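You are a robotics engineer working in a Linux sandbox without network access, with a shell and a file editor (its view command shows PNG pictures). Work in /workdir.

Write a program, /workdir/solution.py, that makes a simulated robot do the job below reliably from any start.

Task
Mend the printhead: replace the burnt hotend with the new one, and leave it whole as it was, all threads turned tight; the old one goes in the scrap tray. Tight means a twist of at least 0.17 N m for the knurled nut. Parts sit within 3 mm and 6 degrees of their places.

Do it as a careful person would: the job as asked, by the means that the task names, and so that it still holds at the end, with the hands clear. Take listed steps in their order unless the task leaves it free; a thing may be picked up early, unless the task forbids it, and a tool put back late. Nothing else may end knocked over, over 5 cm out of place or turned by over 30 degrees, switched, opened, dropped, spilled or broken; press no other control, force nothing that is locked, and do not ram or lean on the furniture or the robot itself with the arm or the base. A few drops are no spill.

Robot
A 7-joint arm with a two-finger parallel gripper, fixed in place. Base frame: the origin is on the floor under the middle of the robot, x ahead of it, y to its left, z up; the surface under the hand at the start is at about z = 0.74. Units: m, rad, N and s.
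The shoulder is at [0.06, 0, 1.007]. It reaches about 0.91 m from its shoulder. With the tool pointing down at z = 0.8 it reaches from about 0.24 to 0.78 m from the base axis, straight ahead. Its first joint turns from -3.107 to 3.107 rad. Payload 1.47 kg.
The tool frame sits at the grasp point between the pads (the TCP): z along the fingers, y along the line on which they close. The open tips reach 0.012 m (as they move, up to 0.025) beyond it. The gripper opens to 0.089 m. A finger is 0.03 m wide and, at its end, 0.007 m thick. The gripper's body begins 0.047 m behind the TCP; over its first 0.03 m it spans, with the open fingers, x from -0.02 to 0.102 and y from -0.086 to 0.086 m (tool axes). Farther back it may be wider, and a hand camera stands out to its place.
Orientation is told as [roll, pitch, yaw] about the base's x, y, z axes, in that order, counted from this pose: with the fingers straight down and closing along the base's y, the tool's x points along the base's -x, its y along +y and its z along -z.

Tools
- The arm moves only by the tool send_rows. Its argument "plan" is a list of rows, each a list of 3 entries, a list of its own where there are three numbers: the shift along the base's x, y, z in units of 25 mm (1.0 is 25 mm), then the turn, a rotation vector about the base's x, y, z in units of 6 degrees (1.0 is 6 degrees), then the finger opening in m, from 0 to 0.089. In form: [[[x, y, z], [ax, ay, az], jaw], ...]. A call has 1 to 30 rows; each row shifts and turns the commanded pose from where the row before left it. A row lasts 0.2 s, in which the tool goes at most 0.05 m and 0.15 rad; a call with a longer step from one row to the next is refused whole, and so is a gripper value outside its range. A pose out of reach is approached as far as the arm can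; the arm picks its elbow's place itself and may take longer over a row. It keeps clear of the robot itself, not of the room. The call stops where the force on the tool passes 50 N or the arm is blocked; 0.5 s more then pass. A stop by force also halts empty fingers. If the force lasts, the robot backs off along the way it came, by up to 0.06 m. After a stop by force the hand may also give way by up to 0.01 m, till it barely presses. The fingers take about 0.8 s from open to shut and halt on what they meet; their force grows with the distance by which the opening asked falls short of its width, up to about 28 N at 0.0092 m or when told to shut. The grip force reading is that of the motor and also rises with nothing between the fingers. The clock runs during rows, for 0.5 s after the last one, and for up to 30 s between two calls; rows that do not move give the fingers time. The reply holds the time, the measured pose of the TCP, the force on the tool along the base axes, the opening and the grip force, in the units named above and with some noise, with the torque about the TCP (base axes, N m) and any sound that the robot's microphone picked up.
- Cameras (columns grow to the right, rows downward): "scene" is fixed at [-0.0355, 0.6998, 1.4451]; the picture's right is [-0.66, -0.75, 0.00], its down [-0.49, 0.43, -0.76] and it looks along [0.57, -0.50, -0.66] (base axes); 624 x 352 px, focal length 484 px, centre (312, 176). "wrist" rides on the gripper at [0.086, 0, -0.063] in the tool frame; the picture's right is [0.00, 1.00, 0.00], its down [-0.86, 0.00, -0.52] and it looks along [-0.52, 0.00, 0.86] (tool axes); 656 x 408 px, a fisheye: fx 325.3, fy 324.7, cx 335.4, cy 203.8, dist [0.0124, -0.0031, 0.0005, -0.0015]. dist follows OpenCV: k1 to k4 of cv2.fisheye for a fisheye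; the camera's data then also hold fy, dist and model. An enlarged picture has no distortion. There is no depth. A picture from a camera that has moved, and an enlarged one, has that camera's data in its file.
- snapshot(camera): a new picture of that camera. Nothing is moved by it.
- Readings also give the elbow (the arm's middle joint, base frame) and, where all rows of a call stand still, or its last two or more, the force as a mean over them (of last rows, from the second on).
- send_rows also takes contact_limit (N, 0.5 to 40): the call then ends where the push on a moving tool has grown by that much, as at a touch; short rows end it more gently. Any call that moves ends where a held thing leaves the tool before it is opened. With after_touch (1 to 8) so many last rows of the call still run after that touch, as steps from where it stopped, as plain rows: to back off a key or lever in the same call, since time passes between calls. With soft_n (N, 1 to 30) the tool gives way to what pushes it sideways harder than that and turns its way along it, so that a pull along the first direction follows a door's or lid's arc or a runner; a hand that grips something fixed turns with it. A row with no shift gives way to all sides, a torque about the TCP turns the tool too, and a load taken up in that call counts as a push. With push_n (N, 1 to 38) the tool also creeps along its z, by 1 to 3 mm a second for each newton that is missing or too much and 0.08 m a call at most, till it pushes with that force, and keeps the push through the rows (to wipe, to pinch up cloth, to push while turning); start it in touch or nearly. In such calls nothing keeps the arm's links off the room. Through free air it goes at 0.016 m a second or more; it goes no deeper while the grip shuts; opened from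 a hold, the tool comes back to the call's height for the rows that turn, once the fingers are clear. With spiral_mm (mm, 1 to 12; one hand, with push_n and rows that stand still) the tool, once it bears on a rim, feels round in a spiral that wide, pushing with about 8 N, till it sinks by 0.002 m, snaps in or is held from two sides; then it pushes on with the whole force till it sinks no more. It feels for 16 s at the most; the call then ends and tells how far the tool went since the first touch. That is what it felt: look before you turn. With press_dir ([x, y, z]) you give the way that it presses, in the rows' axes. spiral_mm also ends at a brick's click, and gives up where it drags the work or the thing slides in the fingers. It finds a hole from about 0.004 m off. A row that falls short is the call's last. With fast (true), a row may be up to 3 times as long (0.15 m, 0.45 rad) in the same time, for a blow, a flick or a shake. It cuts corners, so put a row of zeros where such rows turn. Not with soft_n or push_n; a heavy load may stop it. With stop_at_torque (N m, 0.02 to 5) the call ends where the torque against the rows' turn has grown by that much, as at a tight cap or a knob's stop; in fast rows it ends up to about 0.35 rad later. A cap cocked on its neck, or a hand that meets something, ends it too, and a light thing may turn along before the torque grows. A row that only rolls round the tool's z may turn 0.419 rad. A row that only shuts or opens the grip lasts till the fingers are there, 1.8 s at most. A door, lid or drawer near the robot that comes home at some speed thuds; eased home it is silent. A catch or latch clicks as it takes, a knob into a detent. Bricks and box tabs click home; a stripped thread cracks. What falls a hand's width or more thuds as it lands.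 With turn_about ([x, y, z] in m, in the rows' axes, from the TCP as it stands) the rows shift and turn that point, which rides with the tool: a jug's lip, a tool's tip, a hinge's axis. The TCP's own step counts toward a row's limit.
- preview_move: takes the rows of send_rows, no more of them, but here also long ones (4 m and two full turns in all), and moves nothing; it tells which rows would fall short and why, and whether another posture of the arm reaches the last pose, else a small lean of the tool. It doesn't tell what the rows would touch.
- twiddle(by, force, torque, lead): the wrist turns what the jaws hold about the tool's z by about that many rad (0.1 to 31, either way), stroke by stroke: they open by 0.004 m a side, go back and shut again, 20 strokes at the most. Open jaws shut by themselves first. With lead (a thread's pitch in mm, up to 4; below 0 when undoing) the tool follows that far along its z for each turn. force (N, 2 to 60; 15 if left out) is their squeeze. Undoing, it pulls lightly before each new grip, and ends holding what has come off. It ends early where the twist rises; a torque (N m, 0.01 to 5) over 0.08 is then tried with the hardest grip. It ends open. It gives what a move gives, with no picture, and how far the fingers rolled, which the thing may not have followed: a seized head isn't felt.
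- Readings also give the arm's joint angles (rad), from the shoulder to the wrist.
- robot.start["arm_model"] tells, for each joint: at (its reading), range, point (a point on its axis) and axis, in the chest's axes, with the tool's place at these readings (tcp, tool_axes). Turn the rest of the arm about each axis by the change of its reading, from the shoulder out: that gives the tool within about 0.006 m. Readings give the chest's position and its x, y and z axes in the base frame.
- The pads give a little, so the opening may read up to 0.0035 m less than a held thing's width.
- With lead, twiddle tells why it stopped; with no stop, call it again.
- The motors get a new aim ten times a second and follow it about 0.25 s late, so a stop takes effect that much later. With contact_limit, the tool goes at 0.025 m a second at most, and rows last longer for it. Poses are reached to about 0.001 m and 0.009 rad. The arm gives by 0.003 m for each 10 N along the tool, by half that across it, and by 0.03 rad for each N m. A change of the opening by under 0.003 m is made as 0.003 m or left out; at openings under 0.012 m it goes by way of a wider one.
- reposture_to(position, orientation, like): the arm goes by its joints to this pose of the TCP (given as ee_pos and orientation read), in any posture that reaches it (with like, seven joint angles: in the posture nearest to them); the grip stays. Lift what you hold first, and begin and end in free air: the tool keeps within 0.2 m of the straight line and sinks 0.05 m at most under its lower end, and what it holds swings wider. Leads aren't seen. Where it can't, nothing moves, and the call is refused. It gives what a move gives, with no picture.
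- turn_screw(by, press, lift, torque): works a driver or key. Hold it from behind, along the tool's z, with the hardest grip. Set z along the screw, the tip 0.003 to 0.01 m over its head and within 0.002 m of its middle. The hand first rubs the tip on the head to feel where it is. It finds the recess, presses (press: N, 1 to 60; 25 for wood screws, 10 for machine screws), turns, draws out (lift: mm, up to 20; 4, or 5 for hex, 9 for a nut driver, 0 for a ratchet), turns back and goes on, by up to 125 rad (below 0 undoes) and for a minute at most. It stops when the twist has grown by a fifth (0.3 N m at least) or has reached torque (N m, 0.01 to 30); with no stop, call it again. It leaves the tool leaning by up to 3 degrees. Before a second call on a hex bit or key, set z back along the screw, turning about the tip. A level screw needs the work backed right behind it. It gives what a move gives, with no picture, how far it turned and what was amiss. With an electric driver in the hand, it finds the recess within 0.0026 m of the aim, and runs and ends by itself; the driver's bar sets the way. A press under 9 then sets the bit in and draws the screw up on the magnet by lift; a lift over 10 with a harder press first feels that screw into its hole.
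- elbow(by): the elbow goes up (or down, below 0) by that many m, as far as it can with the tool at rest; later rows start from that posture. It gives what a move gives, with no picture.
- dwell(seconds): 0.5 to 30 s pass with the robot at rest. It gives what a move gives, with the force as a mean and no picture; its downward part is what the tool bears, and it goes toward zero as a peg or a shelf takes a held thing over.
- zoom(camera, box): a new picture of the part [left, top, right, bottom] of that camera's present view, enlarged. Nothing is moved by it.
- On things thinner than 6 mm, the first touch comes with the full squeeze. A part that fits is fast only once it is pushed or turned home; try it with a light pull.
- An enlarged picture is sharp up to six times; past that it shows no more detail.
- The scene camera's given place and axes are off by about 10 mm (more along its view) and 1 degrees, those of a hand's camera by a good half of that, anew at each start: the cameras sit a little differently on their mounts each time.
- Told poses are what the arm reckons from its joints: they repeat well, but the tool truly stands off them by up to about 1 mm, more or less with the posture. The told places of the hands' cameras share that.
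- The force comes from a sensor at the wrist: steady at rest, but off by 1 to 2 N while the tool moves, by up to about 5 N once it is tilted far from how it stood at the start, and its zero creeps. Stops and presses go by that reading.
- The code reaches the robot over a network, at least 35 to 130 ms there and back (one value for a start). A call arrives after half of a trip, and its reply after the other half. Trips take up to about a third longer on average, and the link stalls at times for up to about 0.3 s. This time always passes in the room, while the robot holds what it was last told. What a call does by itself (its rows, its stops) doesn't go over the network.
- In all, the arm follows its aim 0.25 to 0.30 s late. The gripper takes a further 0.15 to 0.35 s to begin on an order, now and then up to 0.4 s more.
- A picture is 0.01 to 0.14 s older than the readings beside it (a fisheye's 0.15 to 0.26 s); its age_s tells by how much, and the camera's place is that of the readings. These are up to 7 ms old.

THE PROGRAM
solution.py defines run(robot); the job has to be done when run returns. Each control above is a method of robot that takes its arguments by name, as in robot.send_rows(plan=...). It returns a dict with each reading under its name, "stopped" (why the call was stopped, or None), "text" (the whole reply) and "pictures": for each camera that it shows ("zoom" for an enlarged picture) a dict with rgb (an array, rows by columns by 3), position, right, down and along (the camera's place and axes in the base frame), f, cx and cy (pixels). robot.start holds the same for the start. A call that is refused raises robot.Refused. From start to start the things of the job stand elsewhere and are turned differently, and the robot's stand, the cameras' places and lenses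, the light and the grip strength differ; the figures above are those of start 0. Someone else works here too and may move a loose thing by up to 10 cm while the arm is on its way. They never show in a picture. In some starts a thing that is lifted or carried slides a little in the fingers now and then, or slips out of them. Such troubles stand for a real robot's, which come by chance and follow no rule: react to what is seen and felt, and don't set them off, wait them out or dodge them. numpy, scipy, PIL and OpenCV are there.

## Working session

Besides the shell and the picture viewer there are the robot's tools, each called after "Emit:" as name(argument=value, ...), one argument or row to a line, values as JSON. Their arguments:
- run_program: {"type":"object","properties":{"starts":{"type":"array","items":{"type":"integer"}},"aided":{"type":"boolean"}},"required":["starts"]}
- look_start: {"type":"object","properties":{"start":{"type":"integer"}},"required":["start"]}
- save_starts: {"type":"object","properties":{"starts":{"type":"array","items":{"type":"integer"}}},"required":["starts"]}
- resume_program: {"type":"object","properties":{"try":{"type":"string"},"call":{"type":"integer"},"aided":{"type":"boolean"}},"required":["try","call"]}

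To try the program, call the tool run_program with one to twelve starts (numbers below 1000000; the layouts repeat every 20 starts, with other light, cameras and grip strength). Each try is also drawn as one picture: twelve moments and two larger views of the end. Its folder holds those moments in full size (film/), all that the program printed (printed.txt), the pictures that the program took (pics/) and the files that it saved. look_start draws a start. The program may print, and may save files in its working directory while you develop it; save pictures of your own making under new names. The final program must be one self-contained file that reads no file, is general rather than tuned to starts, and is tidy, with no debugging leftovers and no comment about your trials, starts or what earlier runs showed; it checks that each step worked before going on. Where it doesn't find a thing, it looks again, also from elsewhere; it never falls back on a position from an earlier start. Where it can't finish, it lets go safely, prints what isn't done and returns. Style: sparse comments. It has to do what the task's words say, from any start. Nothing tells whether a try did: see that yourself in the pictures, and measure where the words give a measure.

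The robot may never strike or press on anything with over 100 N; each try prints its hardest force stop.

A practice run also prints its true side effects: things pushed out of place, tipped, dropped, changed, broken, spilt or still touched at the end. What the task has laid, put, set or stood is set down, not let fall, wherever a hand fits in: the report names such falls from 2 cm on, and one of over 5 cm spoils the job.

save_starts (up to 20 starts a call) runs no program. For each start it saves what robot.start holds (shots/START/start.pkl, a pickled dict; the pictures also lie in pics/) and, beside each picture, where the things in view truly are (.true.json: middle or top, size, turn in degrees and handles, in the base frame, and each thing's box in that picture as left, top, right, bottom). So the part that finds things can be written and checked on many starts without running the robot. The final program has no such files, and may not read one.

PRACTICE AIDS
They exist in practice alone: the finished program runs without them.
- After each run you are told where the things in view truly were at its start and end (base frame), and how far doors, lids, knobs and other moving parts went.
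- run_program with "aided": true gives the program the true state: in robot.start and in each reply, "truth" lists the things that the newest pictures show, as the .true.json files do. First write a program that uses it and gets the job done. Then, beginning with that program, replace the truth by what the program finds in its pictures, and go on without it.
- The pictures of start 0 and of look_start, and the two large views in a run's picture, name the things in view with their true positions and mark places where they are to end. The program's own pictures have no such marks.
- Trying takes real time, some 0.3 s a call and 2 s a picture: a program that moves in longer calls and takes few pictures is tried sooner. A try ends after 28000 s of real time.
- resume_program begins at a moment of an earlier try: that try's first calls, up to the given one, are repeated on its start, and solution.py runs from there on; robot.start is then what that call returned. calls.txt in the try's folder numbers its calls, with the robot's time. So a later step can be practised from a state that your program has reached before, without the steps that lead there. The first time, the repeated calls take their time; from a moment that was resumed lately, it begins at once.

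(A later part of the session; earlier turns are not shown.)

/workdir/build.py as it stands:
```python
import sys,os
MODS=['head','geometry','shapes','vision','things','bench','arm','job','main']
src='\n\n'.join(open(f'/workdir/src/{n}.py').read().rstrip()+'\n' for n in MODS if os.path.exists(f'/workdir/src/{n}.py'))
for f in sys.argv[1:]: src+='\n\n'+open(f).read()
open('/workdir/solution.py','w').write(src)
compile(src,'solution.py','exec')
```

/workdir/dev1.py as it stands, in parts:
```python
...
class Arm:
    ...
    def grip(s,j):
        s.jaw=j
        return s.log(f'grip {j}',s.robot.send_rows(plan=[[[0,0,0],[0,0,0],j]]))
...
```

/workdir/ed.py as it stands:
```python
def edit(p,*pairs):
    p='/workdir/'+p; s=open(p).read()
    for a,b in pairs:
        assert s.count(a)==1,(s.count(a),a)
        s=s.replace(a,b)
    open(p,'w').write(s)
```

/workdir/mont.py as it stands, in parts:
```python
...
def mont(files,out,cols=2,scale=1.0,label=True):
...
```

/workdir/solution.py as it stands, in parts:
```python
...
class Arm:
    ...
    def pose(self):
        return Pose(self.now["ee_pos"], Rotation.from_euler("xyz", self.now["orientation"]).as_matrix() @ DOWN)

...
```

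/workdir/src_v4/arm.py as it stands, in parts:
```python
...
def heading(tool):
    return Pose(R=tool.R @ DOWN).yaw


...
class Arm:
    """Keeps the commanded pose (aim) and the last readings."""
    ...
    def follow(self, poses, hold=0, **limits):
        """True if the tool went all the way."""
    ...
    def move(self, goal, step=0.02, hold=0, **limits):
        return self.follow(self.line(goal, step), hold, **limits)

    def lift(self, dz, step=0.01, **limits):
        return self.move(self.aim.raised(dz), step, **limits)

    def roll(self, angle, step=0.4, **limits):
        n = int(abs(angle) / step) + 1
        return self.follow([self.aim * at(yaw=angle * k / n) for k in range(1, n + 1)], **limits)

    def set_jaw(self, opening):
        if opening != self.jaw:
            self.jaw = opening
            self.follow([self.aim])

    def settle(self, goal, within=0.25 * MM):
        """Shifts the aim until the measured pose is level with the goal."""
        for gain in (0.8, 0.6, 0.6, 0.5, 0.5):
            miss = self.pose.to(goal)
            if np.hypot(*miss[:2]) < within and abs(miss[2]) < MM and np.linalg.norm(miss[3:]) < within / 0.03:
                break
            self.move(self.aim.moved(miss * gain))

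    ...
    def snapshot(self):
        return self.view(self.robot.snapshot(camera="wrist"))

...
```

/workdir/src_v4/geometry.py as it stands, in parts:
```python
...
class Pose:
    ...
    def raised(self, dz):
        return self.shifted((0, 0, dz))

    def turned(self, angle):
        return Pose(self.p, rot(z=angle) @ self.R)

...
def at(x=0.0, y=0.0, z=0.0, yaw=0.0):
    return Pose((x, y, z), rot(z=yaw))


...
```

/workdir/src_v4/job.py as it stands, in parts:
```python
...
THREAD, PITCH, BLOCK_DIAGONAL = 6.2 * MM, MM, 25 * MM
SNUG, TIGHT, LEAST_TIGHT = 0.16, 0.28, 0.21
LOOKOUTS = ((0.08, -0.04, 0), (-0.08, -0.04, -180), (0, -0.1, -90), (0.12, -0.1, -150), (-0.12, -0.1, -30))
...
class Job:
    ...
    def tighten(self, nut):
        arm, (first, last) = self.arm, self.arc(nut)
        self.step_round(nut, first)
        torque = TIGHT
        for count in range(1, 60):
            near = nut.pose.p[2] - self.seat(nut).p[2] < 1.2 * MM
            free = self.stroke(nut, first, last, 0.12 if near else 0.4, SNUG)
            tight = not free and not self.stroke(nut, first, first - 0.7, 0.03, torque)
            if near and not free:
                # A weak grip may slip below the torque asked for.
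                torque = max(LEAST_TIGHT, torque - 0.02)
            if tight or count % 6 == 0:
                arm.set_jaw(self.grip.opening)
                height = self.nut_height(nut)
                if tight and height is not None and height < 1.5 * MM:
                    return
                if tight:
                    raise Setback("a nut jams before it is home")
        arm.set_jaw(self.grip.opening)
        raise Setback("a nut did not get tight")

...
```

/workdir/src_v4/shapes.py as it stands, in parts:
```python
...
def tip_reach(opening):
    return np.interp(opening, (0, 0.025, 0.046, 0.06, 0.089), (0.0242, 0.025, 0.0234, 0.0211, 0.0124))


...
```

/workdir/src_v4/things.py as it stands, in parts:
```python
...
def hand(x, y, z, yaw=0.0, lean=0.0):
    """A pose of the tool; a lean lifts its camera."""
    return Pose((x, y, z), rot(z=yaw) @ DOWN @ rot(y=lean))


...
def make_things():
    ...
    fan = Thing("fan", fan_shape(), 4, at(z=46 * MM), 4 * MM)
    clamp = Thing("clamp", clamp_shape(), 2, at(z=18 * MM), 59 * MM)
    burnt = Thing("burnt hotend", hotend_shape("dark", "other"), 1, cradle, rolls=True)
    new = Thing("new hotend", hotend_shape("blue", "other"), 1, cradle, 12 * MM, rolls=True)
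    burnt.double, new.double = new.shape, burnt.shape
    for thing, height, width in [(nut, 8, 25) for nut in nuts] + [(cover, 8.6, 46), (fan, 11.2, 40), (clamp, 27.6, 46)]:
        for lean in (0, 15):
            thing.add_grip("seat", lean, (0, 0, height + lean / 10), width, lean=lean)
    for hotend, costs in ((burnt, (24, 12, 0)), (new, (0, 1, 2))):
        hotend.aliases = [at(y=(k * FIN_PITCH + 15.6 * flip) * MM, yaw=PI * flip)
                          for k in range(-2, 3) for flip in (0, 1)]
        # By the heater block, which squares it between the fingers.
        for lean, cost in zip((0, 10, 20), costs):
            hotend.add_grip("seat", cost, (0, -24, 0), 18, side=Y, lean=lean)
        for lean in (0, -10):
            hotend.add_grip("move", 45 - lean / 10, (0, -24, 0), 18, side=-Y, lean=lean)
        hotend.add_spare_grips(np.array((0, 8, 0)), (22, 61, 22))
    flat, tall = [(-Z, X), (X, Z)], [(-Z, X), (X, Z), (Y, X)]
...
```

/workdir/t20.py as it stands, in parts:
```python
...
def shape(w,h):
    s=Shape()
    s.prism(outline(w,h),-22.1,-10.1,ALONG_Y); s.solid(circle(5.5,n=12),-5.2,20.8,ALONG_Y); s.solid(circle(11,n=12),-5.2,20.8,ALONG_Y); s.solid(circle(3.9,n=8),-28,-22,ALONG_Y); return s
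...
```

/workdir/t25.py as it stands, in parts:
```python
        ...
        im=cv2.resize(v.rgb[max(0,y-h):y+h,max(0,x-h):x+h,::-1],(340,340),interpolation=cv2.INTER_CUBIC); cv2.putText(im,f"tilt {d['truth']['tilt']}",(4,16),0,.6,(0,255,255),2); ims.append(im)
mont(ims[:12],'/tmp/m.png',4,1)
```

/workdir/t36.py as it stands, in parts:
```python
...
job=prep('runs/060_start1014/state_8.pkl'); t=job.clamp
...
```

View /workdir/runs/073_start1044/film.png

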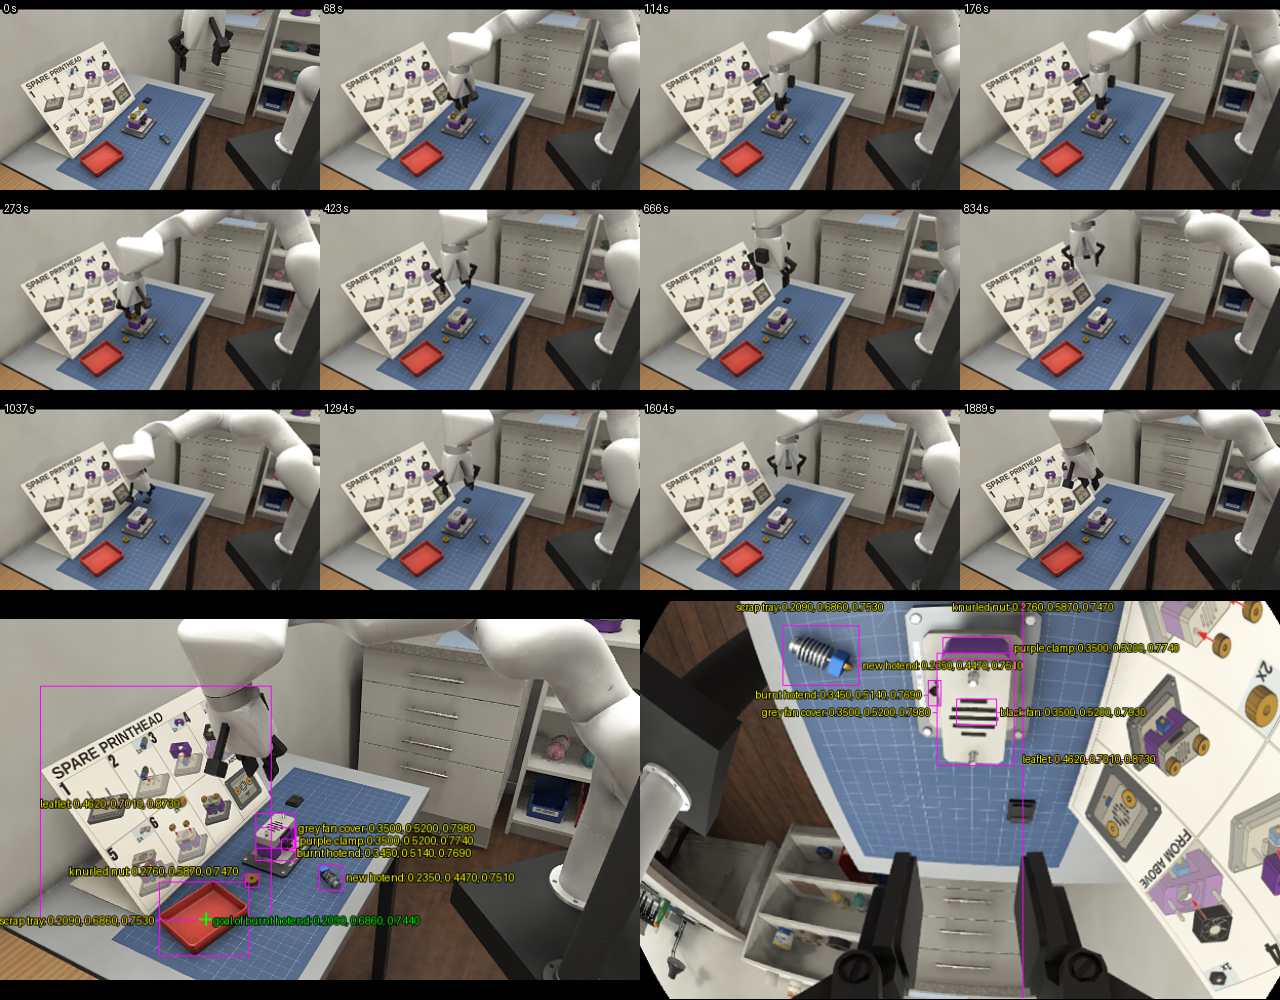

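```bash
cd /workdir && awk '$2>330 && $2<430' runs/073_start1044/calls.txt | tr '\n' ';' | cut -c1-2500; echo; ls runs/073_start1044/pics | grep -v json | head -50 | tr '\n' ' '; echo; cat dev.py | head -120; cat e10.py; cat full.py
```

```text
222 330.8 s send_rows;223 332.8 s send_rows;224 334.2 s send_rows;225 335.4 s send_rows;226 337.4 s send_rows;227 338.1 s send_rows;228 339.6 s send_rows;229 340.3 s send_rows;230 342.4 s send_rows;231 343.7 s send_rows;232 344.9 s send_rows;233 346.9 s send_rows;234 347.7 s send_rows;235 349.1 s send_rows;236 349.9 s send_rows;237 351.9 s send_rows;238 353.5 s send_rows;239 354.4 s send_rows;240 356.8 s send_rows;241 360.2 s send_rows;242 361.2 s send_rows;243 361.3 s snapshot;244 364.0 s send_rows;245 365.2 s send_rows;246 365.2 s zoom;247 368.3 s send_rows;248 368.4 s zoom;249 379.1 s send_rows;250 379.1 s zoom;251 382.2 s send_rows;252 382.2 s zoom;253 389.8 s send_rows;254 393.4 s send_rows;255 393.4 s snapshot;256 395.3 s send_rows;257 399.4 s send_rows;258 399.5 s zoom;259 402.5 s send_rows;260 402.6 s zoom;261 409.9 s send_rows;262 412.7 s send_rows;263 412.8 s zoom;264 415.8 s send_rows;265 415.9 s zoom;266 422.7 s send_rows;267 429.3 s send_rows;268 429.4 s snapshot;

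000_scene.png 000_wrist.png 004_wrist.png 007_wrist.png 010_wrist.png 014_zoom.png 016_zoom.png 019_zoom.png 021_zoom.png 025_zoom.png 076_zoom.png 123_zoom.png 154_zoom.png 155_wrist.png 163_zoom.png 205_zoom.png 246_zoom.png 280_wrist.png 283_zoom.png 285_zoom.png 288_zoom.png 290_zoom.png 293_wrist.png 297_zoom.png 299_zoom.png 302_zoom.png 304_zoom.png 308_wrist.png 311_zoom.png 313_zoom.png 316_zoom.png 318_zoom.png 321_wrist.png 324_zoom.png 326_zoom.png 329_zoom.png 331_zoom.png 334_wrist.png 337_zoom.png 340_zoom.png 342_zoom.png 344_zoom.png 348_wrist.png 352_zoom.png 354_zoom.png 358_zoom.png 363_zoom.png 368_zoom.png 371_wrist.png 374_zoom.png 
# ---- dev hooks
import pickle, time, traceback, os
np.set_printoptions(precision=4, suppress=True, linewidth=200)
LOG = []
def log(*a):
    with open('log.txt', 'a') as f: print(*a, file=f)
class Spy:
    def __init__(s, robot, n=0): s.r = robot; s.start = robot.start; s.Refused = robot.Refused; s.n = n; s.truth = {}; s.last_truth = None
    def __getattr__(s, name):
        f = getattr(s.r, name)
        def g(**kw):
            try: r = f(**kw)
            except s.r.Refused as e:
                log('REFUSED', name, str(e)[:200]); raise
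            s.n += 1
            for t in r.get('truth') or []:
                if 'centre' in t: s.truth[t['name']] = t
            s.last_truth = r.get('truth') or getattr(s, 'last_truth', None)
            if 'ee_pos' in r:
                ex = [l[:110] for l in r['text'].split('\n') if l.split(':')[0] not in ('time','ee_pos','orientation','ft_force','ft_torque','gripper_width','grasp_force','joint angles','elbow','chest position','chest axes',"joints allow a turn about the tool's z of",'mean force')]
                a = {k: v for k, v in kw.items() if k != 'plan'}
                if 'plan' in kw: a['n'] = len(kw['plan']); a['d'] = (np.sum([p[0] for p in kw['plan']], 0) * 25).round(1).tolist()
                ex += [(t['centre'][2], t['yaw']) for t in r.get('truth') or [] if name == 'twiddle' and 'nut' in t['name']]
                log(f"  {s.n} {name if name != 'send_rows' else ''} {a} t{r['time']}", *[str(r[k]).replace(' ', '') for k in ('ee_pos', 'orientation', 'ft_force', 'gripper_width', 'grasp_force')], r['ft_torque'][2], 'j3,7', r['joint angles'][2], r['joint angles'][6], ex or '')
            return r
        return g
def mm(p): return (np.array(p) * 1e3).round(1).tolist()
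def show(p): return None if p is None else f"{mm(p.p)} yaw {p.yaw / DEG:.1f} tilt {p.tilt / DEG:.1f}"
JOB = None
_support = View.support
def support(view, shape, pose, others=()):
    s = _support(view, shape, pose, others)
    name = next((t.name for t in JOB.things if t.shape is shape), 'head')
    log(f"    fit#{JOB.robot.n} {name}{' (held)' if JOB.held and JOB.held.shape is shape else ''} support {s:.2f} {show(pose)}", 'fx', show(JOB.fixture.pose.inv * pose))
    pickle.dump(dict(key=[*view.pic['position'], view.pic['cx'], view.pic['cy'], view.pic['f']], n=JOB.robot.n, name=name, held=bool(JOB.held and JOB.held.shape is shape), pose=(pose.p, pose.R), tcp=view.tool.p, w=JOB.arm.width, s=s, told=(view.mount.told.p, view.mount.told.R), mount=(view.mount.pose.p, view.mount.pose.R), cast=view.mount.cast,
                     others=[(next(t.name for t in JOB.things if t.shape is sh), po.p, po.R) for sh, po in others]), open('fits.pkl', 'ab'))
    return s
View.support = support
def _note(cls):
    def init(self, msg): Exception.__init__(self, msg); log('!!', cls.__name__, msg); 'slipped' in str(msg) or EVENTS.append(str(msg)[:45])
    cls.__init__ = init
_note(Setback); _note(Unfinished)
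def pk(p): return None if p is None else (p.p, p.R)
def up(p): return None if p is None else Pose(*p)
def save(job, tag):
    a = job.arm; b = job.bench
    st = dict(n=job.robot.n, told=pk(a.mount.told), mount=pk(a.mount.pose), cast=a.mount.cast, aim=pk(a.aim), jaw=a.jaw, lens=a.lens.pic, shoulder=a.shoulder, now={k: v for k, v in a.now.items() if k != 'pictures'},
              poses=[pk(t.pose) for t in job.things], seats=[pk(t.seat) for t in job.things], bench=(pk(b.frame), b.bare, b.clutter, b.leaflet.astype(np.float16)),
              lastp=[pk(t.last) for t in job.things], held=job.held and job.things.index(job.held), in_hand=pk(job.in_hand), grip=job.held and job.held.grips.index(job.grip))
    pickle.dump(st, open(f'state_{tag}.pkl', 'wb')); log('== saved', tag, 'call', job.robot.n)
def restore(robot, path):
    global JOB
    st = pickle.load(open(path, 'rb')); spy = Spy(robot, st['n'])
    spy.start = dict(st['now'], pictures=dict(wrist=st['lens']), arm_model=dict(point=[0, np.zeros(3)]))
    JOB = job = globals().get("_Job", Job)(spy); a = job.arm
    a.mount.told, a.mount.pose, a.mount.cast, a.aim, a.jaw, a.shoulder = up(st['told']), up(st['mount']), st['cast'], up(st['aim']), st['jaw'], st['shoulder']
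    for t, p, q in zip(job.things, st['poses'], st['seats']): t.pose, t.seat = up(p), up(q)
    b = job.bench = Bench.__new__(Bench); b.frame = up(st['bench'][0]); b.bare, b.clutter, b.leaflet = st['bench'][1], st['bench'][2], st['bench'][3].astype(float)
    v, u = np.mgrid[0:0.64:CELL, 0:0.92:CELL]; b.cells = b.frame(np.stack([u, v, 0 * u], -1))
    b.off_mat = ndimage.distance_transform_edt(cv2.fillConvexPoly(np.ones(u.shape, np.uint8), cv2.convexHull(np.argwhere(b.bare.T).astype(np.int32)), 0)) * CELL
    if st['held']: job.held = job.things[st['held']]; job.grip = job.held.grips[st['grip']]
    for t, p in zip(job.things, st.get('lastp', [])): t.last = up(p)
    job.in_hand = up(st['in_hand'])
    return job
def fresh(robot):
    global JOB
    JOB = Job(Spy(robot)); return JOB
def mapimg(job, name):
    b = job.bench; h = b.heights(job.bodies()) - TABLE
    im = np.dstack([b.bare * 160, (h * 3000).clip(0, 255), b.clutter * 255]).astype(np.uint8)[::-1]
    cv2.imwrite(name, im)
EVENTS = []; NREC = [0]
NAMES = {'nut': 'knurled nut', 'left nut': 'knurled nut', 'right nut': 'knurled nut', 'fan cover': 'grey fan cover', 'fan': 'black fan', 'clamp': 'purple clamp'}
_identify = identify
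def identify(views, thing, place, drop, ups, others, seats):
    global support
    View.support = _support; t0 = time.time()
    s, pose = _identify(views, thing, place, drop, ups, others, seats)
    View.support = support
    job = JOB; found = pose; pose = pose or Pose(place); m = pose(thing.shape.middle)
    c = [x for x in getattr(job.robot, 'last_truth', None) or [] if x['name'] == NAMES.get(thing.name, thing.name) and 'centre' in x]
    c = min(c, key=lambda x: np.linalg.norm(np.array(x['centre']) - m)) if c else None
    err = np.abs(m - c['centre']).max() * 1e3 if c else -1
    log('IDENTIFY', thing.name, f'{s:.2f}', 'fx', show(job.fixture.pose.inv * pose), 'truth', c and (mm(job.fixture.pose.inv(c['centre'])), c['tilt']), f'err {err:.1f} {time.time() - t0:.0f}s')
    EVENTS.append(f"[{s:.2f} e{err:.0f} t{pose.tilt / DEG:.0f}/{c and c['tilt']}]")
    a = job.arm
    pickle.dump(dict(name=thing.name, last=place, truth=c, views=[(x.pic, x.tool.p, a.width) for x in views[:1] + views], mount=(pk(a.mount.told), pk(a.mount.pose), a.mount.cast), poses=[pk(x.pose) for x in job.things], idx=job.things.index(thing), frame=pk(job.bench.frame)), open(f'drop_{NREC[0]:02d}.pkl', 'wb')); NREC[0] += 1
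    return s, found
# resume in mid-step: seed.txt = "RUN STATE LOSTTHING step:thing ..."
ARGS=open('/workdir/seed.txt').read().split()
def run(robot):
    job=restore(robot,f'/workdir/runs/{ARGS[0]}/state_{ARGS[1]}.pkl'); a=job.arm
    a.now=robot.start; a.aim=a.pose; a.jaw=min(.089,a.width)
    T=dict(nut=job.nuts[0],nut1=job.nuts[1],cover=job.cover,fan=job.fan,clamp=job.clamp,new=job.new,burnt=job.burnt)
    if ARGS[2] in T: T[ARGS[2]].lose(a.pose); job.grip=T[ARGS[2]].grips[0]
    for item in ARGS[3:]:
        step,name=item.split(':'); EVENTS.clear()
        try:
            log('=====',item); job.persist(getattr(job,step),T[name])
        except Exception as e:
            log(traceback.format_exc()); print(item,*EVENTS[:8],repr(e)); return
        print(item,*EVENTS,[t['tilt'] for t in job.robot.last_truth or [] if t['name']==NAMES.get(T[name].name,T[name].name) and 'tilt' in t])
    job.withdraw()
_pick=Job.pick
def pick(job,thing):
    _pick(job,thing); EVENTS.append(f'{job.grip.use[0]}{job.grip.cost:.0f}')
Job.pick=pick
_run, _Job, _persist = run, Job, Job.persist
def Job(robot):
    global JOB
    JOB = _Job(robot); return JOB
COUNT = [0]; TRUE = {}
def persist(job, step, *args):
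    log('=====', step.__name__, *[a.name for a in args])
    r = _persist(job, step, *args)
    COUNT[0] += 1; save(JOB, str(COUNT[0]))
    if COUNT[0] in (1, 6): mapimg(JOB, f'map{COUNT[0]}.png')
    if COUNT[0] in (1, 8, 9, 10, 11) or COUNT[0] >= 13:
        log('TRUE', COUNT[0], [(t['name'].split()[-1] if 'hotend' not in t['name'] else t['name'][:3], t['centre'], t['yaw'], t['tilt']) for t in job.robot.last_truth or [] if 'centre' in t])
    return r
_Job.persist = persist
def run(robot):
    import resource
    try: _run(Spy(robot))
    except Exception:
        log(traceback.format_exc()); print(traceback.format_exc()[-600:])
    log('MEM', resource.getrusage(0).ru_maxrss // 1024, 'CPU', round(time.process_time()))
```

View /workdir/runs/073_start1045/film.png

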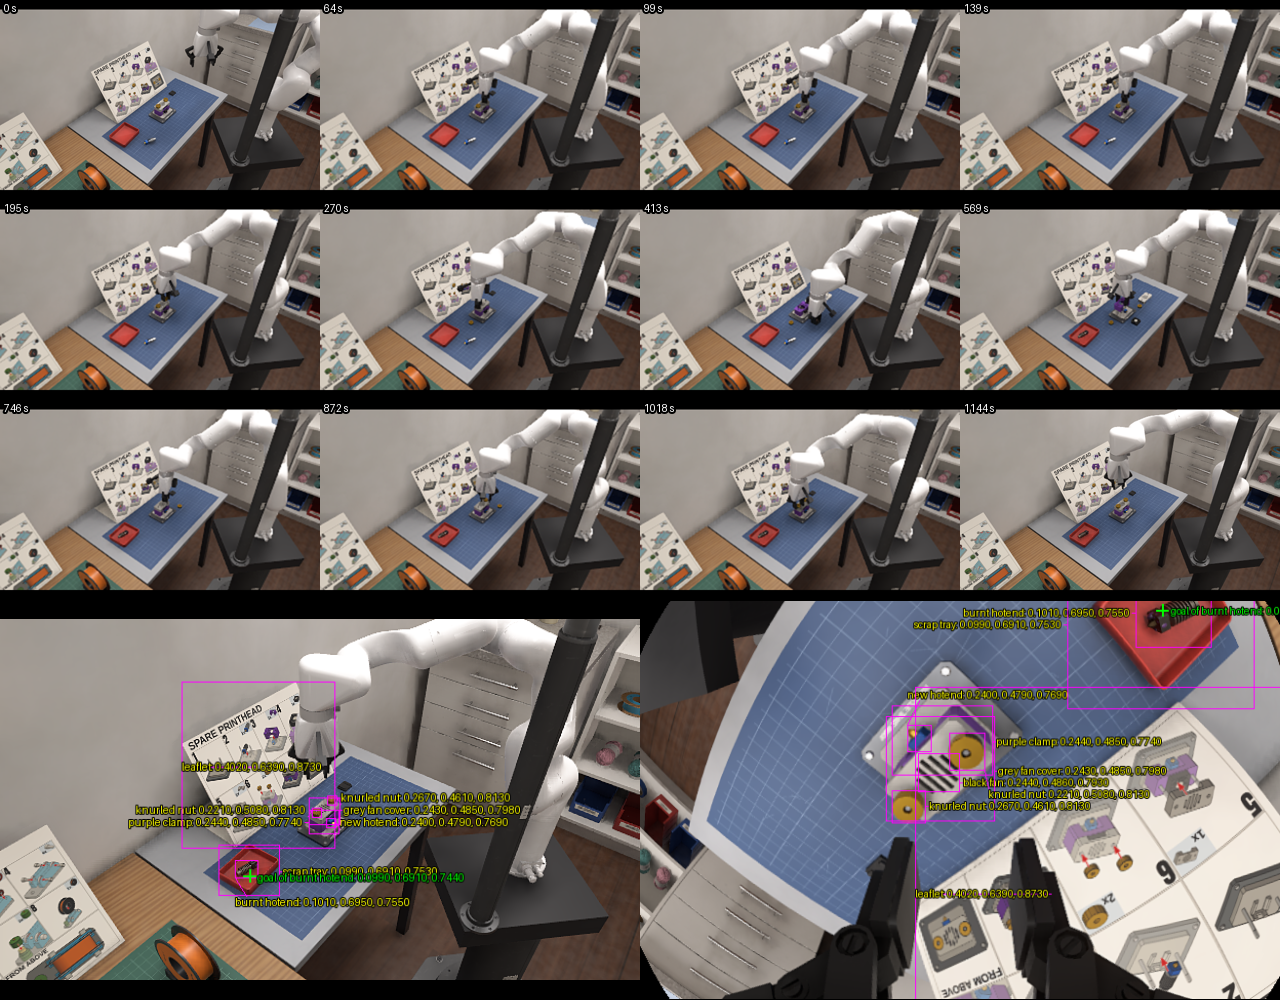

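```bash
cd /workdir && for s in 1042 1043 1045 1046 1047 1048 1049 1050 1051; do echo -n "$s: "; ls runs/073_start$s/pics | grep png | sed 's/_zoom.png/z/; s/_wrist.png/W/; s/_scene.png/S/' | tr '\n' ' ' | sed 's/[0-9]//g; s/ //g'; echo; done; ls runs/073_start1045/pics | grep png | sed 's/_zoom.png/z/; s/_wrist.png/W/' | tr '\n' ' '; cat mont.py
```

```text
1042: SWWWWzzzzzzzzWzzzzWzzzWzzzWzzzWzzzzzzzzzzzzzzzzzzzzzzzzzzzzzzzzzzzzz
1043: SWWWWzzzzzzzzWzzzzWzzWzzzzWzzzWzzzWzzzzzzzzzzzzzzzzzzzzzzzzzzzzzzzzzzzzzzzzzzzzzzzzz
1045: SWWWWzzzzzzzzWzzzzWzzzWzzzWzzzWzzzzzzzzzzzzzzzzzzzzzzWzzzzzzzzzzzzzzzzzzzzzzzzz
1046: SWWWWzzzzzzzzWzzzzWzzzWzzzWzzzWzzzzzzzzzWzzzzzzWzzzzWzzWzzzzzzzzzzzzzzzzWzzzWzzzWzzzzzzzzzzzzzzzzzzzzzzzzzzzzzz
1047: SWWWWzzzzzzzzWzzzzWzzzWzzzWzzzWzzzzzzzzzWzzzzzWzzzzzzzzzzzzzzzzzzzzzzzzzzzz
1048: SWWWWzzzzzzzzWzzzzWzzzWzzzWzzzWzzzzzzzzzzzzzzzzzzzzzzzzzzzzzzzzzzzzzz
1049: SWWWWzzzzzzzzWzzzzWzzzWzzzWzzzWzzzzzzzzzzzzzzzzzzzzzzzzzzzzzzzzzzzzz
1050: SWWWWzzzzzzzzWzzzzWzzzWzzzWzzzWzzzzzWzzzzWzzzzzzWzzzzzzzzzzzzzzzzzzzzzzzzzzzzzzzzzzzzzzz
1051: SWWWWzzzzzzzzWzzzzWzzzWzzzWzzzWzzzzzzzzzzzzzzzzzzzzzzzzzzzzzzzzzzzzzzz
000_scene.png 000W 004W 006W 009W 013z 015z 018z 020z 024z 074z 115z 150z 151W 159z 202z 244z 276z 277W 284z 288z 295z 296W 304z 307z 317z 318W 327z 330z 341z 342W 349z 352z 354z 358z 368z 369z 375z 378z 381z 392z 398z 401z 404z 411z 418z 420z 423z 433z 446z 449z 454z 458z 461W 464z 466z 469z 472z 483z 492z 495z 498z 505z 516z 519z 522z 533z 540z 579z 616z 671z 685z 689z 692z 697z 707z 749z 788z 843z import sys,cv2,numpy as np
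def mont(files,out,cols=2,scale=1.0,label=True):
    ims=[cv2.imread(f) if isinstance(f,str) else f for f in files]
    ims=[cv2.resize(i,None,fx=scale,fy=scale,interpolation=cv2.INTER_AREA if scale<1 else cv2.INTER_CUBIC) for i in ims]
    h=max(i.shape[0] for i in ims); w=max(i.shape[1] for i in ims)
    rows=-(-len(ims)//cols); M=np.zeros((rows*h,cols*w,3),np.uint8)
    for k,i in enumerate(ims):
        if i.ndim==2: i=cv2.cvtColor(i,cv2.COLOR_GRAY2BGR)
        y,x=k//cols*h,k%cols*w
        M[y:y+i.shape[0],x:x+i.shape[1]]=i
        if label and isinstance(files[k],str): cv2.putText(M,'/'.join(files[k].split('/')[-3::2]),(x+3,y+12),0,0.4,(0,255,255),1)
    cv2.imwrite(out,M)
if __name__=='__main__':
    mont(sys.argv[4:],sys.argv[1],int(sys.argv[2]),float(sys.argv[3]))
```

```bash
cd /workdir && P=runs/073_start1045/pics; python3 - <<'E'
import cv2, glob
from mont import mont
P='runs/073_start1045/pics/'
ims=[]
for n in (307,317,446,449,454,458,461,464,466,469,472,483):
    f=glob.glob(P+f'{n:03d}_*.png')[0]; im=cv2.imread(f); s=330/im.shape[0]
    im=cv2.resize(im,None,fx=s,fy=s,interpolation=cv2.INTER_AREA)
    if im.shape[1]>330: a=(im.shape[1]-330)//2; im=im[:,a:a+330].copy()
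    cv2.putText(im,str(n),(4,16),0,0.6,(0,255,255),2); ims.append(im)
mont(ims,'/tmp/m.png',4)
P='runs/073_start1044/pics/'
ims=[]
for n in (246,280,283,285):
    f=glob.glob(P+f'{n:03d}_*.png')[0]; im=cv2.imread(f); s=400/im.shape[0]
    im=cv2.resize(im,None,fx=s,fy=s,interpolation=cv2.INTER_AREA)
    cv2.putText(im,str(n),(4,16),0,0.6,(0,255,255),2); ims.append(im)
mont(ims,'/tmp/m2.png',2)
E
```

```text
(no output)
```

View /tmp/m.png

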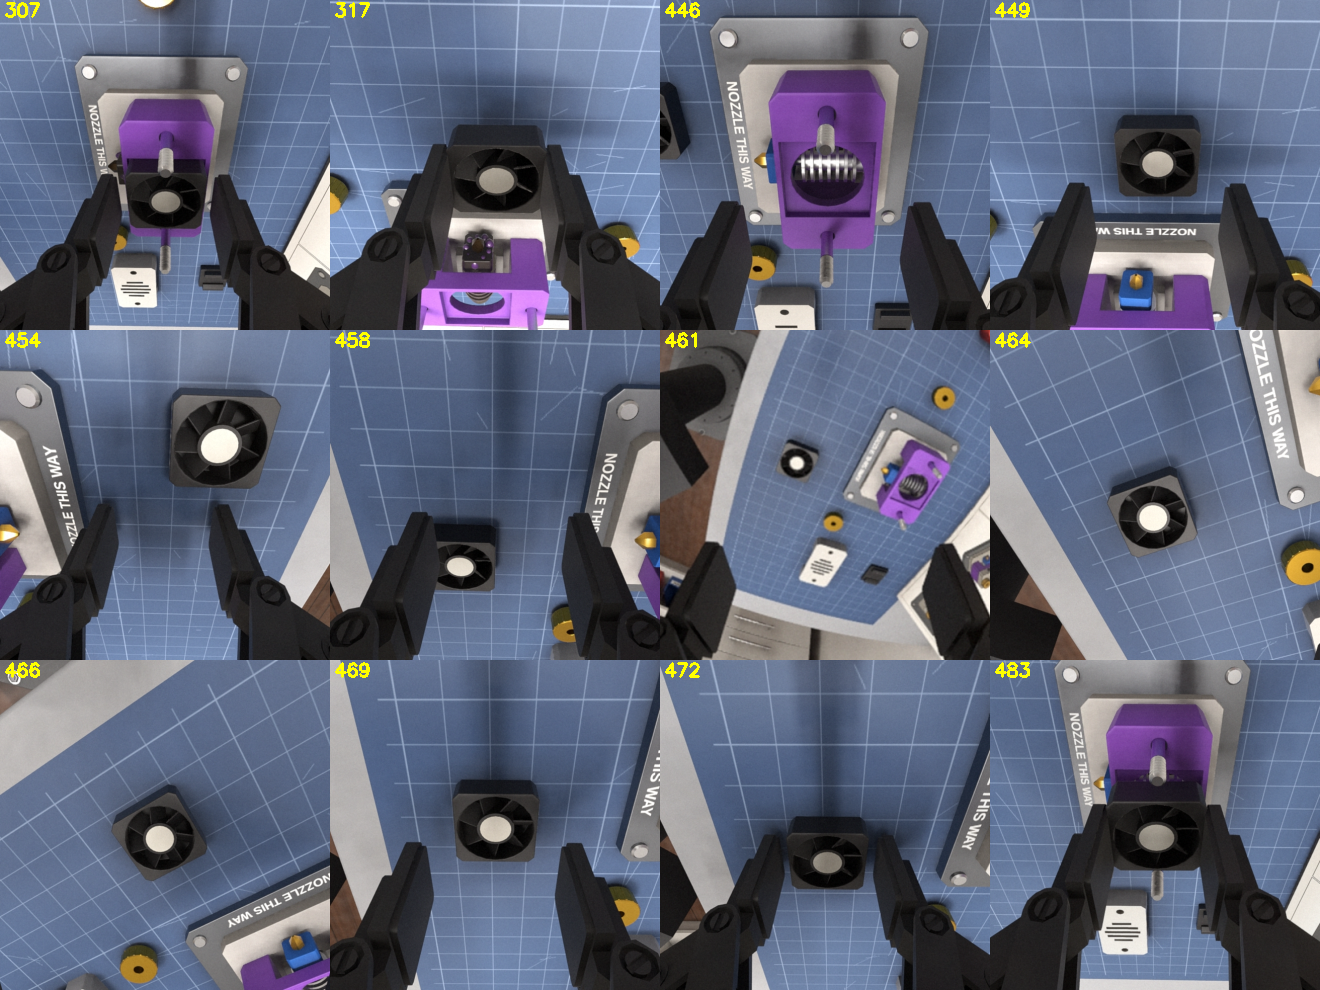

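View /tmp/m2.png

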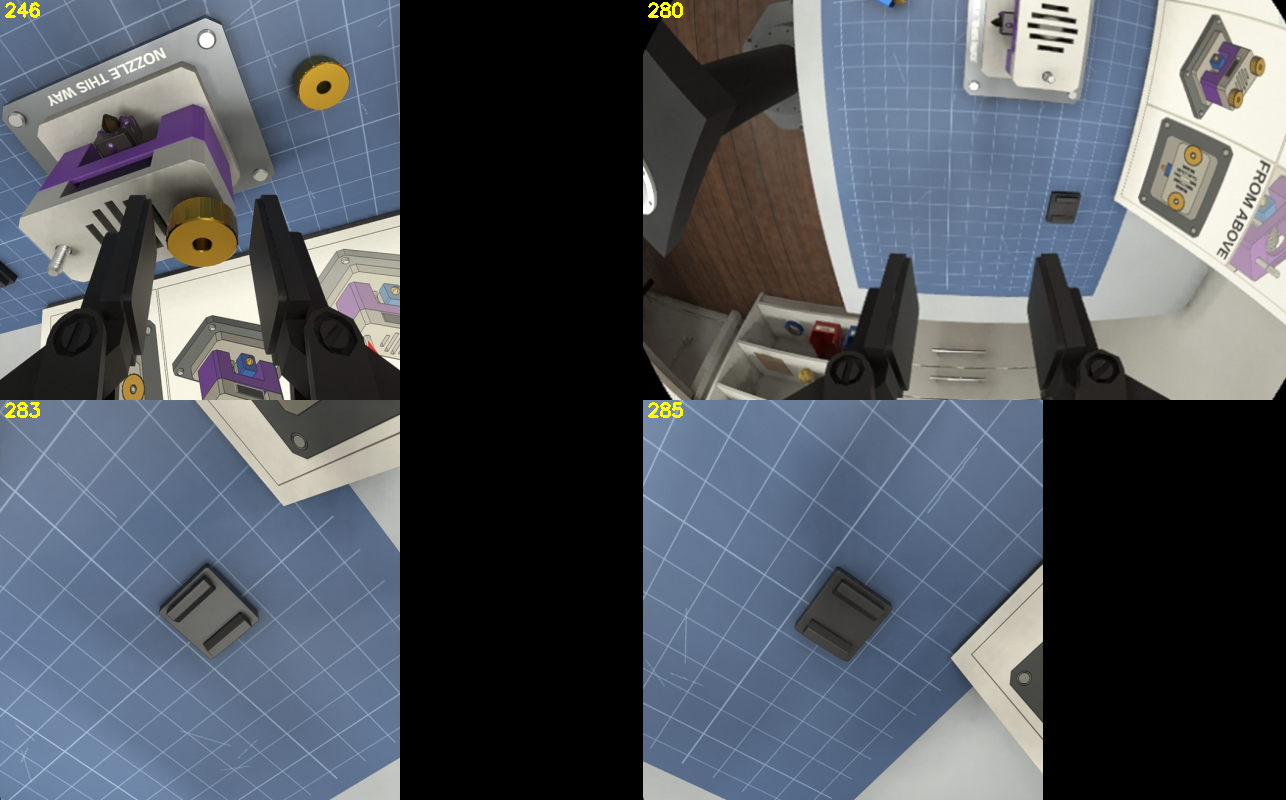

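```bash
cd /workdir && tail -3 runs/073_start1051/calls.txt && cat > e15.py <<'E'
# measure the twist at which each fitted nut begins to turn further
def run(robot):
    a = Arm.__new__(Arm); a.robot, a.now = robot, robot.start; a.aim = a.pose; a.jaw = 0.036
    def nuts(): return [t for t in robot.snapshot(camera='scene').get('truth') or [] if 'nut' in t['name'] and 'centre' in t]
    yaw = heading(a.aim)
    for c in ([0.185, 0.543], [0.232, 0.496]):
        g = hand(*c, 0.806 + 0.004 + tip_reach(0.025), yaw)
        a.jaw = 0.036
        a.move(g.raised(0.04), 0.01, contact_limit=8); a.move(g, 0.004, contact_limit=6); a.settle(g)
        idle = a.now['ft_torque'][2]; a.set_jaw(0); out = []
        for k in range(9):
            n = [t for t in nuts() if np.hypot(t['centre'][0] - c[0], t['centre'][1] - c[1]) < .01]
            out.append((round(a.now['ft_torque'][2] - idle, 3), n[0]['yaw'] if n else None))
            a.follow([a.aim * at(yaw=0.015 * j) for j in (1, 2)])
        print(c, 'width', a.width, out)
        a.set_jaw(0.036); a.lift(0.04)
E
python3 build.py e15.py
```

```text
763 1047.3 s send_rows
764 1047.4 s zoom
765 1050.0 s send_rows
```

Emit:
resume_program(
  try="073_start1051",
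  call=765,
  aided=true,
)

```text
start 1051: the program ran to its end; ended at 1095 s after 50 calls; force stops 0; side effects: none; picture: runs/074_start1051/film.png
truly, at the start (base frame, m): new hotend middle [0.195, 0.355, 0.751], turned 51.0 degrees; purple clamp middle [0.209, 0.52, 0.774], turned -45.0 degrees; black fan middle [0.209, 0.52, 0.793], turned -45.0 degrees; grey fan cover middle [0.209, 0.52, 0.798], turned -45.0 degrees; knurled nut middle [0.185, 0.543, 0.813], turned -45.0 degrees; knurled nut middle [0.232, 0.496, 0.813], turned -45.0 degrees; burnt hotend middle [0.203, 0.514, 0.769], turned -45.0 degrees; scrap tray top [0.135, 0.762, 0.744], turned -26.0 degrees
truly, at the end (base frame, m): new hotend middle [0.204, 0.514, 0.769], turned -45.0 degrees; purple clamp middle [0.209, 0.52, 0.774], turned -45.0 degrees; black fan middle [0.208, 0.52, 0.793], turned -45.0 degrees; grey fan cover middle [0.208, 0.52, 0.798], turned -45.0 degrees; knurled nut middle [0.185, 0.543, 0.813], turned -39.0 degrees; knurled nut middle [0.232, 0.496, 0.813], turned -136.0 degrees; burnt hotend middle [0.141, 0.765, 0.755], turned -26.0 degrees; scrap tray top [0.135, 0.762, 0.744], turned -26.0 degrees; leaflet middle [0.381, 0.574, 0.873], turned -39.0 degrees; scrap tray middle [0.135, 0.762, 0.753], turned -26.0 degrees
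[0.185, 0.543] width 0.0247 [(0.01, -37.0), (0.25, -37.0), (0.22, -37.0), (0.22, -38.0), (0.23, -38.0), (0.23, -38.0), (0.21, -39.0), (0.16, -39.0), (0.19, -39.0)]
[0.232, 0.496] width 0.0247 [(-0.02, -126.0), (0.14, -127.0), (0.23, -128.0), (0.23, -130.0), (0.26, -132.0), (0.23, -133.0), (0.2, -134.0), (0.2, -135.0), (0.18, -135.0)]
```

```bash
cd /workdir && cat > e15.py <<'E'
# loosen each fitted nut, then retighten slowly to rising torque stops; print the true angle at each
def run(robot):
    a = Arm.__new__(Arm); a.robot, a.now = robot, robot.start; a.aim = a.pose; a.jaw = 0.036
    def nut(c):
        n = [t for t in robot.snapshot(camera='scene').get('truth') or [] if 'nut' in t['name'] and 'centre' in t and np.hypot(t['centre'][0] - c[0], t['centre'][1] - c[1]) < .01]
        return n[0] if n else {}
    yaw = heading(a.aim)
    for c in ([0.232, 0.496], [0.185, 0.543]):
        g = hand(*c, 0.806 + 0.004 + tip_reach(0.025), yaw)
        def regrip(turn=0):
            a.set_jaw(0.036); a.move(g.turned(turn)); a.settle(g.turned(turn)); idle = a.now['ft_torque'][2]; a.set_jaw(0); return idle
        a.jaw = 0.036
        a.move(g.raised(0.04), 0.01, contact_limit=8); a.move(g, 0.004, contact_limit=6)
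        regrip(-0.6); y0 = nut(c).get('yaw'); a.roll(-0.6, 0.03)
        out = [('left at', y0), ('loosened', nut(c).get('yaw'))]
        for tq in (0.05, 0.1, 0.14, 0.17, 0.2, 0.23, 0.26, 0.29, 0.32):
            idle = regrip(); off = a.now['ft_torque'][2] - idle
            went = a.roll(0.29, 0.01, stop_at_torque=max(0.02, tq - off))
            if went: went = a.roll(0.29, 0.01, stop_at_torque=max(0.02, tq - (a.now['ft_torque'][2] - idle)))
            out.append((tq, 'free' if went else 'stop', round(a.now['ft_torque'][2] - idle, 2), nut(c).get('yaw')))
        print(c, *out)
        a.set_jaw(0.036); a.lift(0.04)
E
python3 build.py e15.py
```

```text
(no output)
```

Emit:
resume_program(
  try="073_start1051",
  call=765,
  aided=true,
)

```text
start 1051: the program ran to its end; ended at 1282 s after 144 calls; force stops 0; side effects: none; picture: runs/075_start1051/film.png
truly, at the start (base frame, m): new hotend middle [0.195, 0.355, 0.751], turned 51.0 degrees; purple clamp middle [0.209, 0.52, 0.774], turned -45.0 degrees; black fan middle [0.209, 0.52, 0.793], turned -45.0 degrees; grey fan cover middle [0.209, 0.52, 0.798], turned -45.0 degrees; knurled nut middle [0.185, 0.543, 0.813], turned -45.0 degrees; knurled nut middle [0.232, 0.496, 0.813], turned -45.0 degrees; burnt hotend middle [0.203, 0.514, 0.769], turned -45.0 degrees; scrap tray top [0.135, 0.762, 0.744], turned -26.0 degrees
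truly, at the end (base frame, m): new hotend middle [0.204, 0.514, 0.769], turned -45.0 degrees; purple clamp middle [0.209, 0.52, 0.774], turned -45.0 degrees; grey fan cover middle [0.208, 0.52, 0.798], turned -45.0 degrees; knurled nut middle [0.185, 0.543, 0.813], turned -40.0 degrees; knurled nut middle [0.232, 0.496, 0.813], turned -137.0 degrees; burnt hotend middle [0.141, 0.765, 0.755], turned -26.0 degrees; scrap tray top [0.135, 0.762, 0.744], turned -26.0 degrees; leaflet middle [0.381, 0.574, 0.873], turned -39.0 degrees; scrap tray middle [0.135, 0.762, 0.753], turned -26.0 degrees
[0.232, 0.496] ('left at', -126.0) ('loosened', -92.0) (0.05, 'stop', -0.03, -108.0) (0.1, 'stop', -0.03, -116.0) (0.14, 'stop', 0.04, -123.0) (0.17, 'stop', -0.12, -129.0) (0.2, 'stop', -0.07, -130.0) (0.23, 'stop', -0.12, -130.0) (0.26, 'stop', -0.07, -130.0) (0.29, 'stop', -0.08, -130.0) (0.32, 'free', 0.19, -137.0)
[0.185, 0.543] ('left at', -37.0) ('loosened', -17.0) (0.05, 'stop', -0.07, -17.0) (0.1, 'stop', -0.07, -18.0) (0.14, 'stop', -0.07, -22.0) (0.17, 'stop', -0.09, -26.0) (0.2, 'stop', 0.0, -30.0) (0.23, 'stop', 0.0, -30.0) (0.26, 'stop', -0.06, -31.0) (0.29, 'stop', 0.0, -35.0) (0.32, 'free', 0.22, -40.0)
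```

```bash
cd /workdir && python3 - <<'E'
from ed import edit
edit('src/job.py',
 ("SNUG, TIGHT, LEAST_TIGHT = 0.16, 0.28, 0.21", "SNUG, LEAST_TIGHT, TIGHT, TIGHTEST = 0.16, 0.21, 0.28, 0.4"),
 ("""                torque = max(LEAST_TIGHT, torque - 0.02)
""", """                torque = max(LEAST_TIGHT, torque - 0.02)
            if tight:
                # A torque stop can come early, so a last nip follows.
                arm.roll(0.22, 0.03, stop_at_torque=TIGHTEST)
"""))
edit('src/things.py',
 ("""    for hotend, costs in ((burnt, (24, 12, 0)), (new, (0, 1, 2))):
""", """    for grip in fan.grips:
        # Held crosswise, the fan could only go in a quarter turn round.
        if abs(grip.pose.R[1, 1]) < 0.5:
            grip.use, grip.cost = "move", grip.cost + 40
    for hotend, costs in ((burnt, (24, 12, 0)), (new, (0, 1, 2))):
"""))
E
cat > e16.py <<'E'
# log the true nut angle before and after the last nip, then the twist that each nut holds at rest
_roll, NIPS = Arm.roll, []
def true_nut(arm):
    c = arm.pose.p
    n = [t for t in arm.robot.snapshot(camera='scene').get('truth') or [] if 'nut' in t['name'] and 'centre' in t and np.hypot(t['centre'][0] - c[0], t['centre'][1] - c[1]) < .01]
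    n = n or [t for t in arm.robot.snapshot(camera='wrist').get('truth') or [] if 'nut' in t['name'] and 'centre' in t and np.hypot(t['centre'][0] - c[0], t['centre'][1] - c[1]) < .01]
    return n[0]['yaw'] if n else None
def roll(arm, angle, step=0.4, **limits):
    if limits.get('stop_at_torque') != TIGHTEST: return _roll(arm, angle, step, **limits)
    y0 = true_nut(arm); went = _roll(arm, angle, step, **limits); y1 = true_nut(arm); force = arm.now['grasp_force']
    arm.set_jaw(0.036); idle = np.mean([arm.robot.dwell(seconds=0.5)['ft_torque'][2] for _ in range(4)]); arm.set_jaw(0); rest = []
    for k in range(5):
        _roll(arm, 0.029, 0.015); rest.append(round(float(arm.now['ft_torque'][2] - idle), 2))
    print('nip', y0, y1, 'free' if went else 'stop', 'grip', force, 'holds', rest, true_nut(arm))
    return went
Arm.roll = roll
E
python3 build.py dev.py full.py e16.py && python3 - <<'E'
import importlib.util, numpy as np
s=importlib.util.spec_from_file_location('s','/workdir/solution.py'); m=importlib.util.module_from_spec(s); s.loader.exec_module(m)
fan=m.make_things()[2]
for g in fan.grips[:8]: print(g.use, round(g.cost,1), g.pose.R[:,1].round(2))
E
```

```text
seat 0.0 [0. 1. 0.]
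move 41.6 [-1.  0.  0.]
seat 3.1 [-0. -1.  0.]
move 41.6 [ 1. -0.  0.]
seat 15.0 [0. 1. 0.]
move 56.6 [-1.  0.  0.]
seat 18.1 [-0. -1.  0.]
move 56.6 [ 1. -0.  0.]
```

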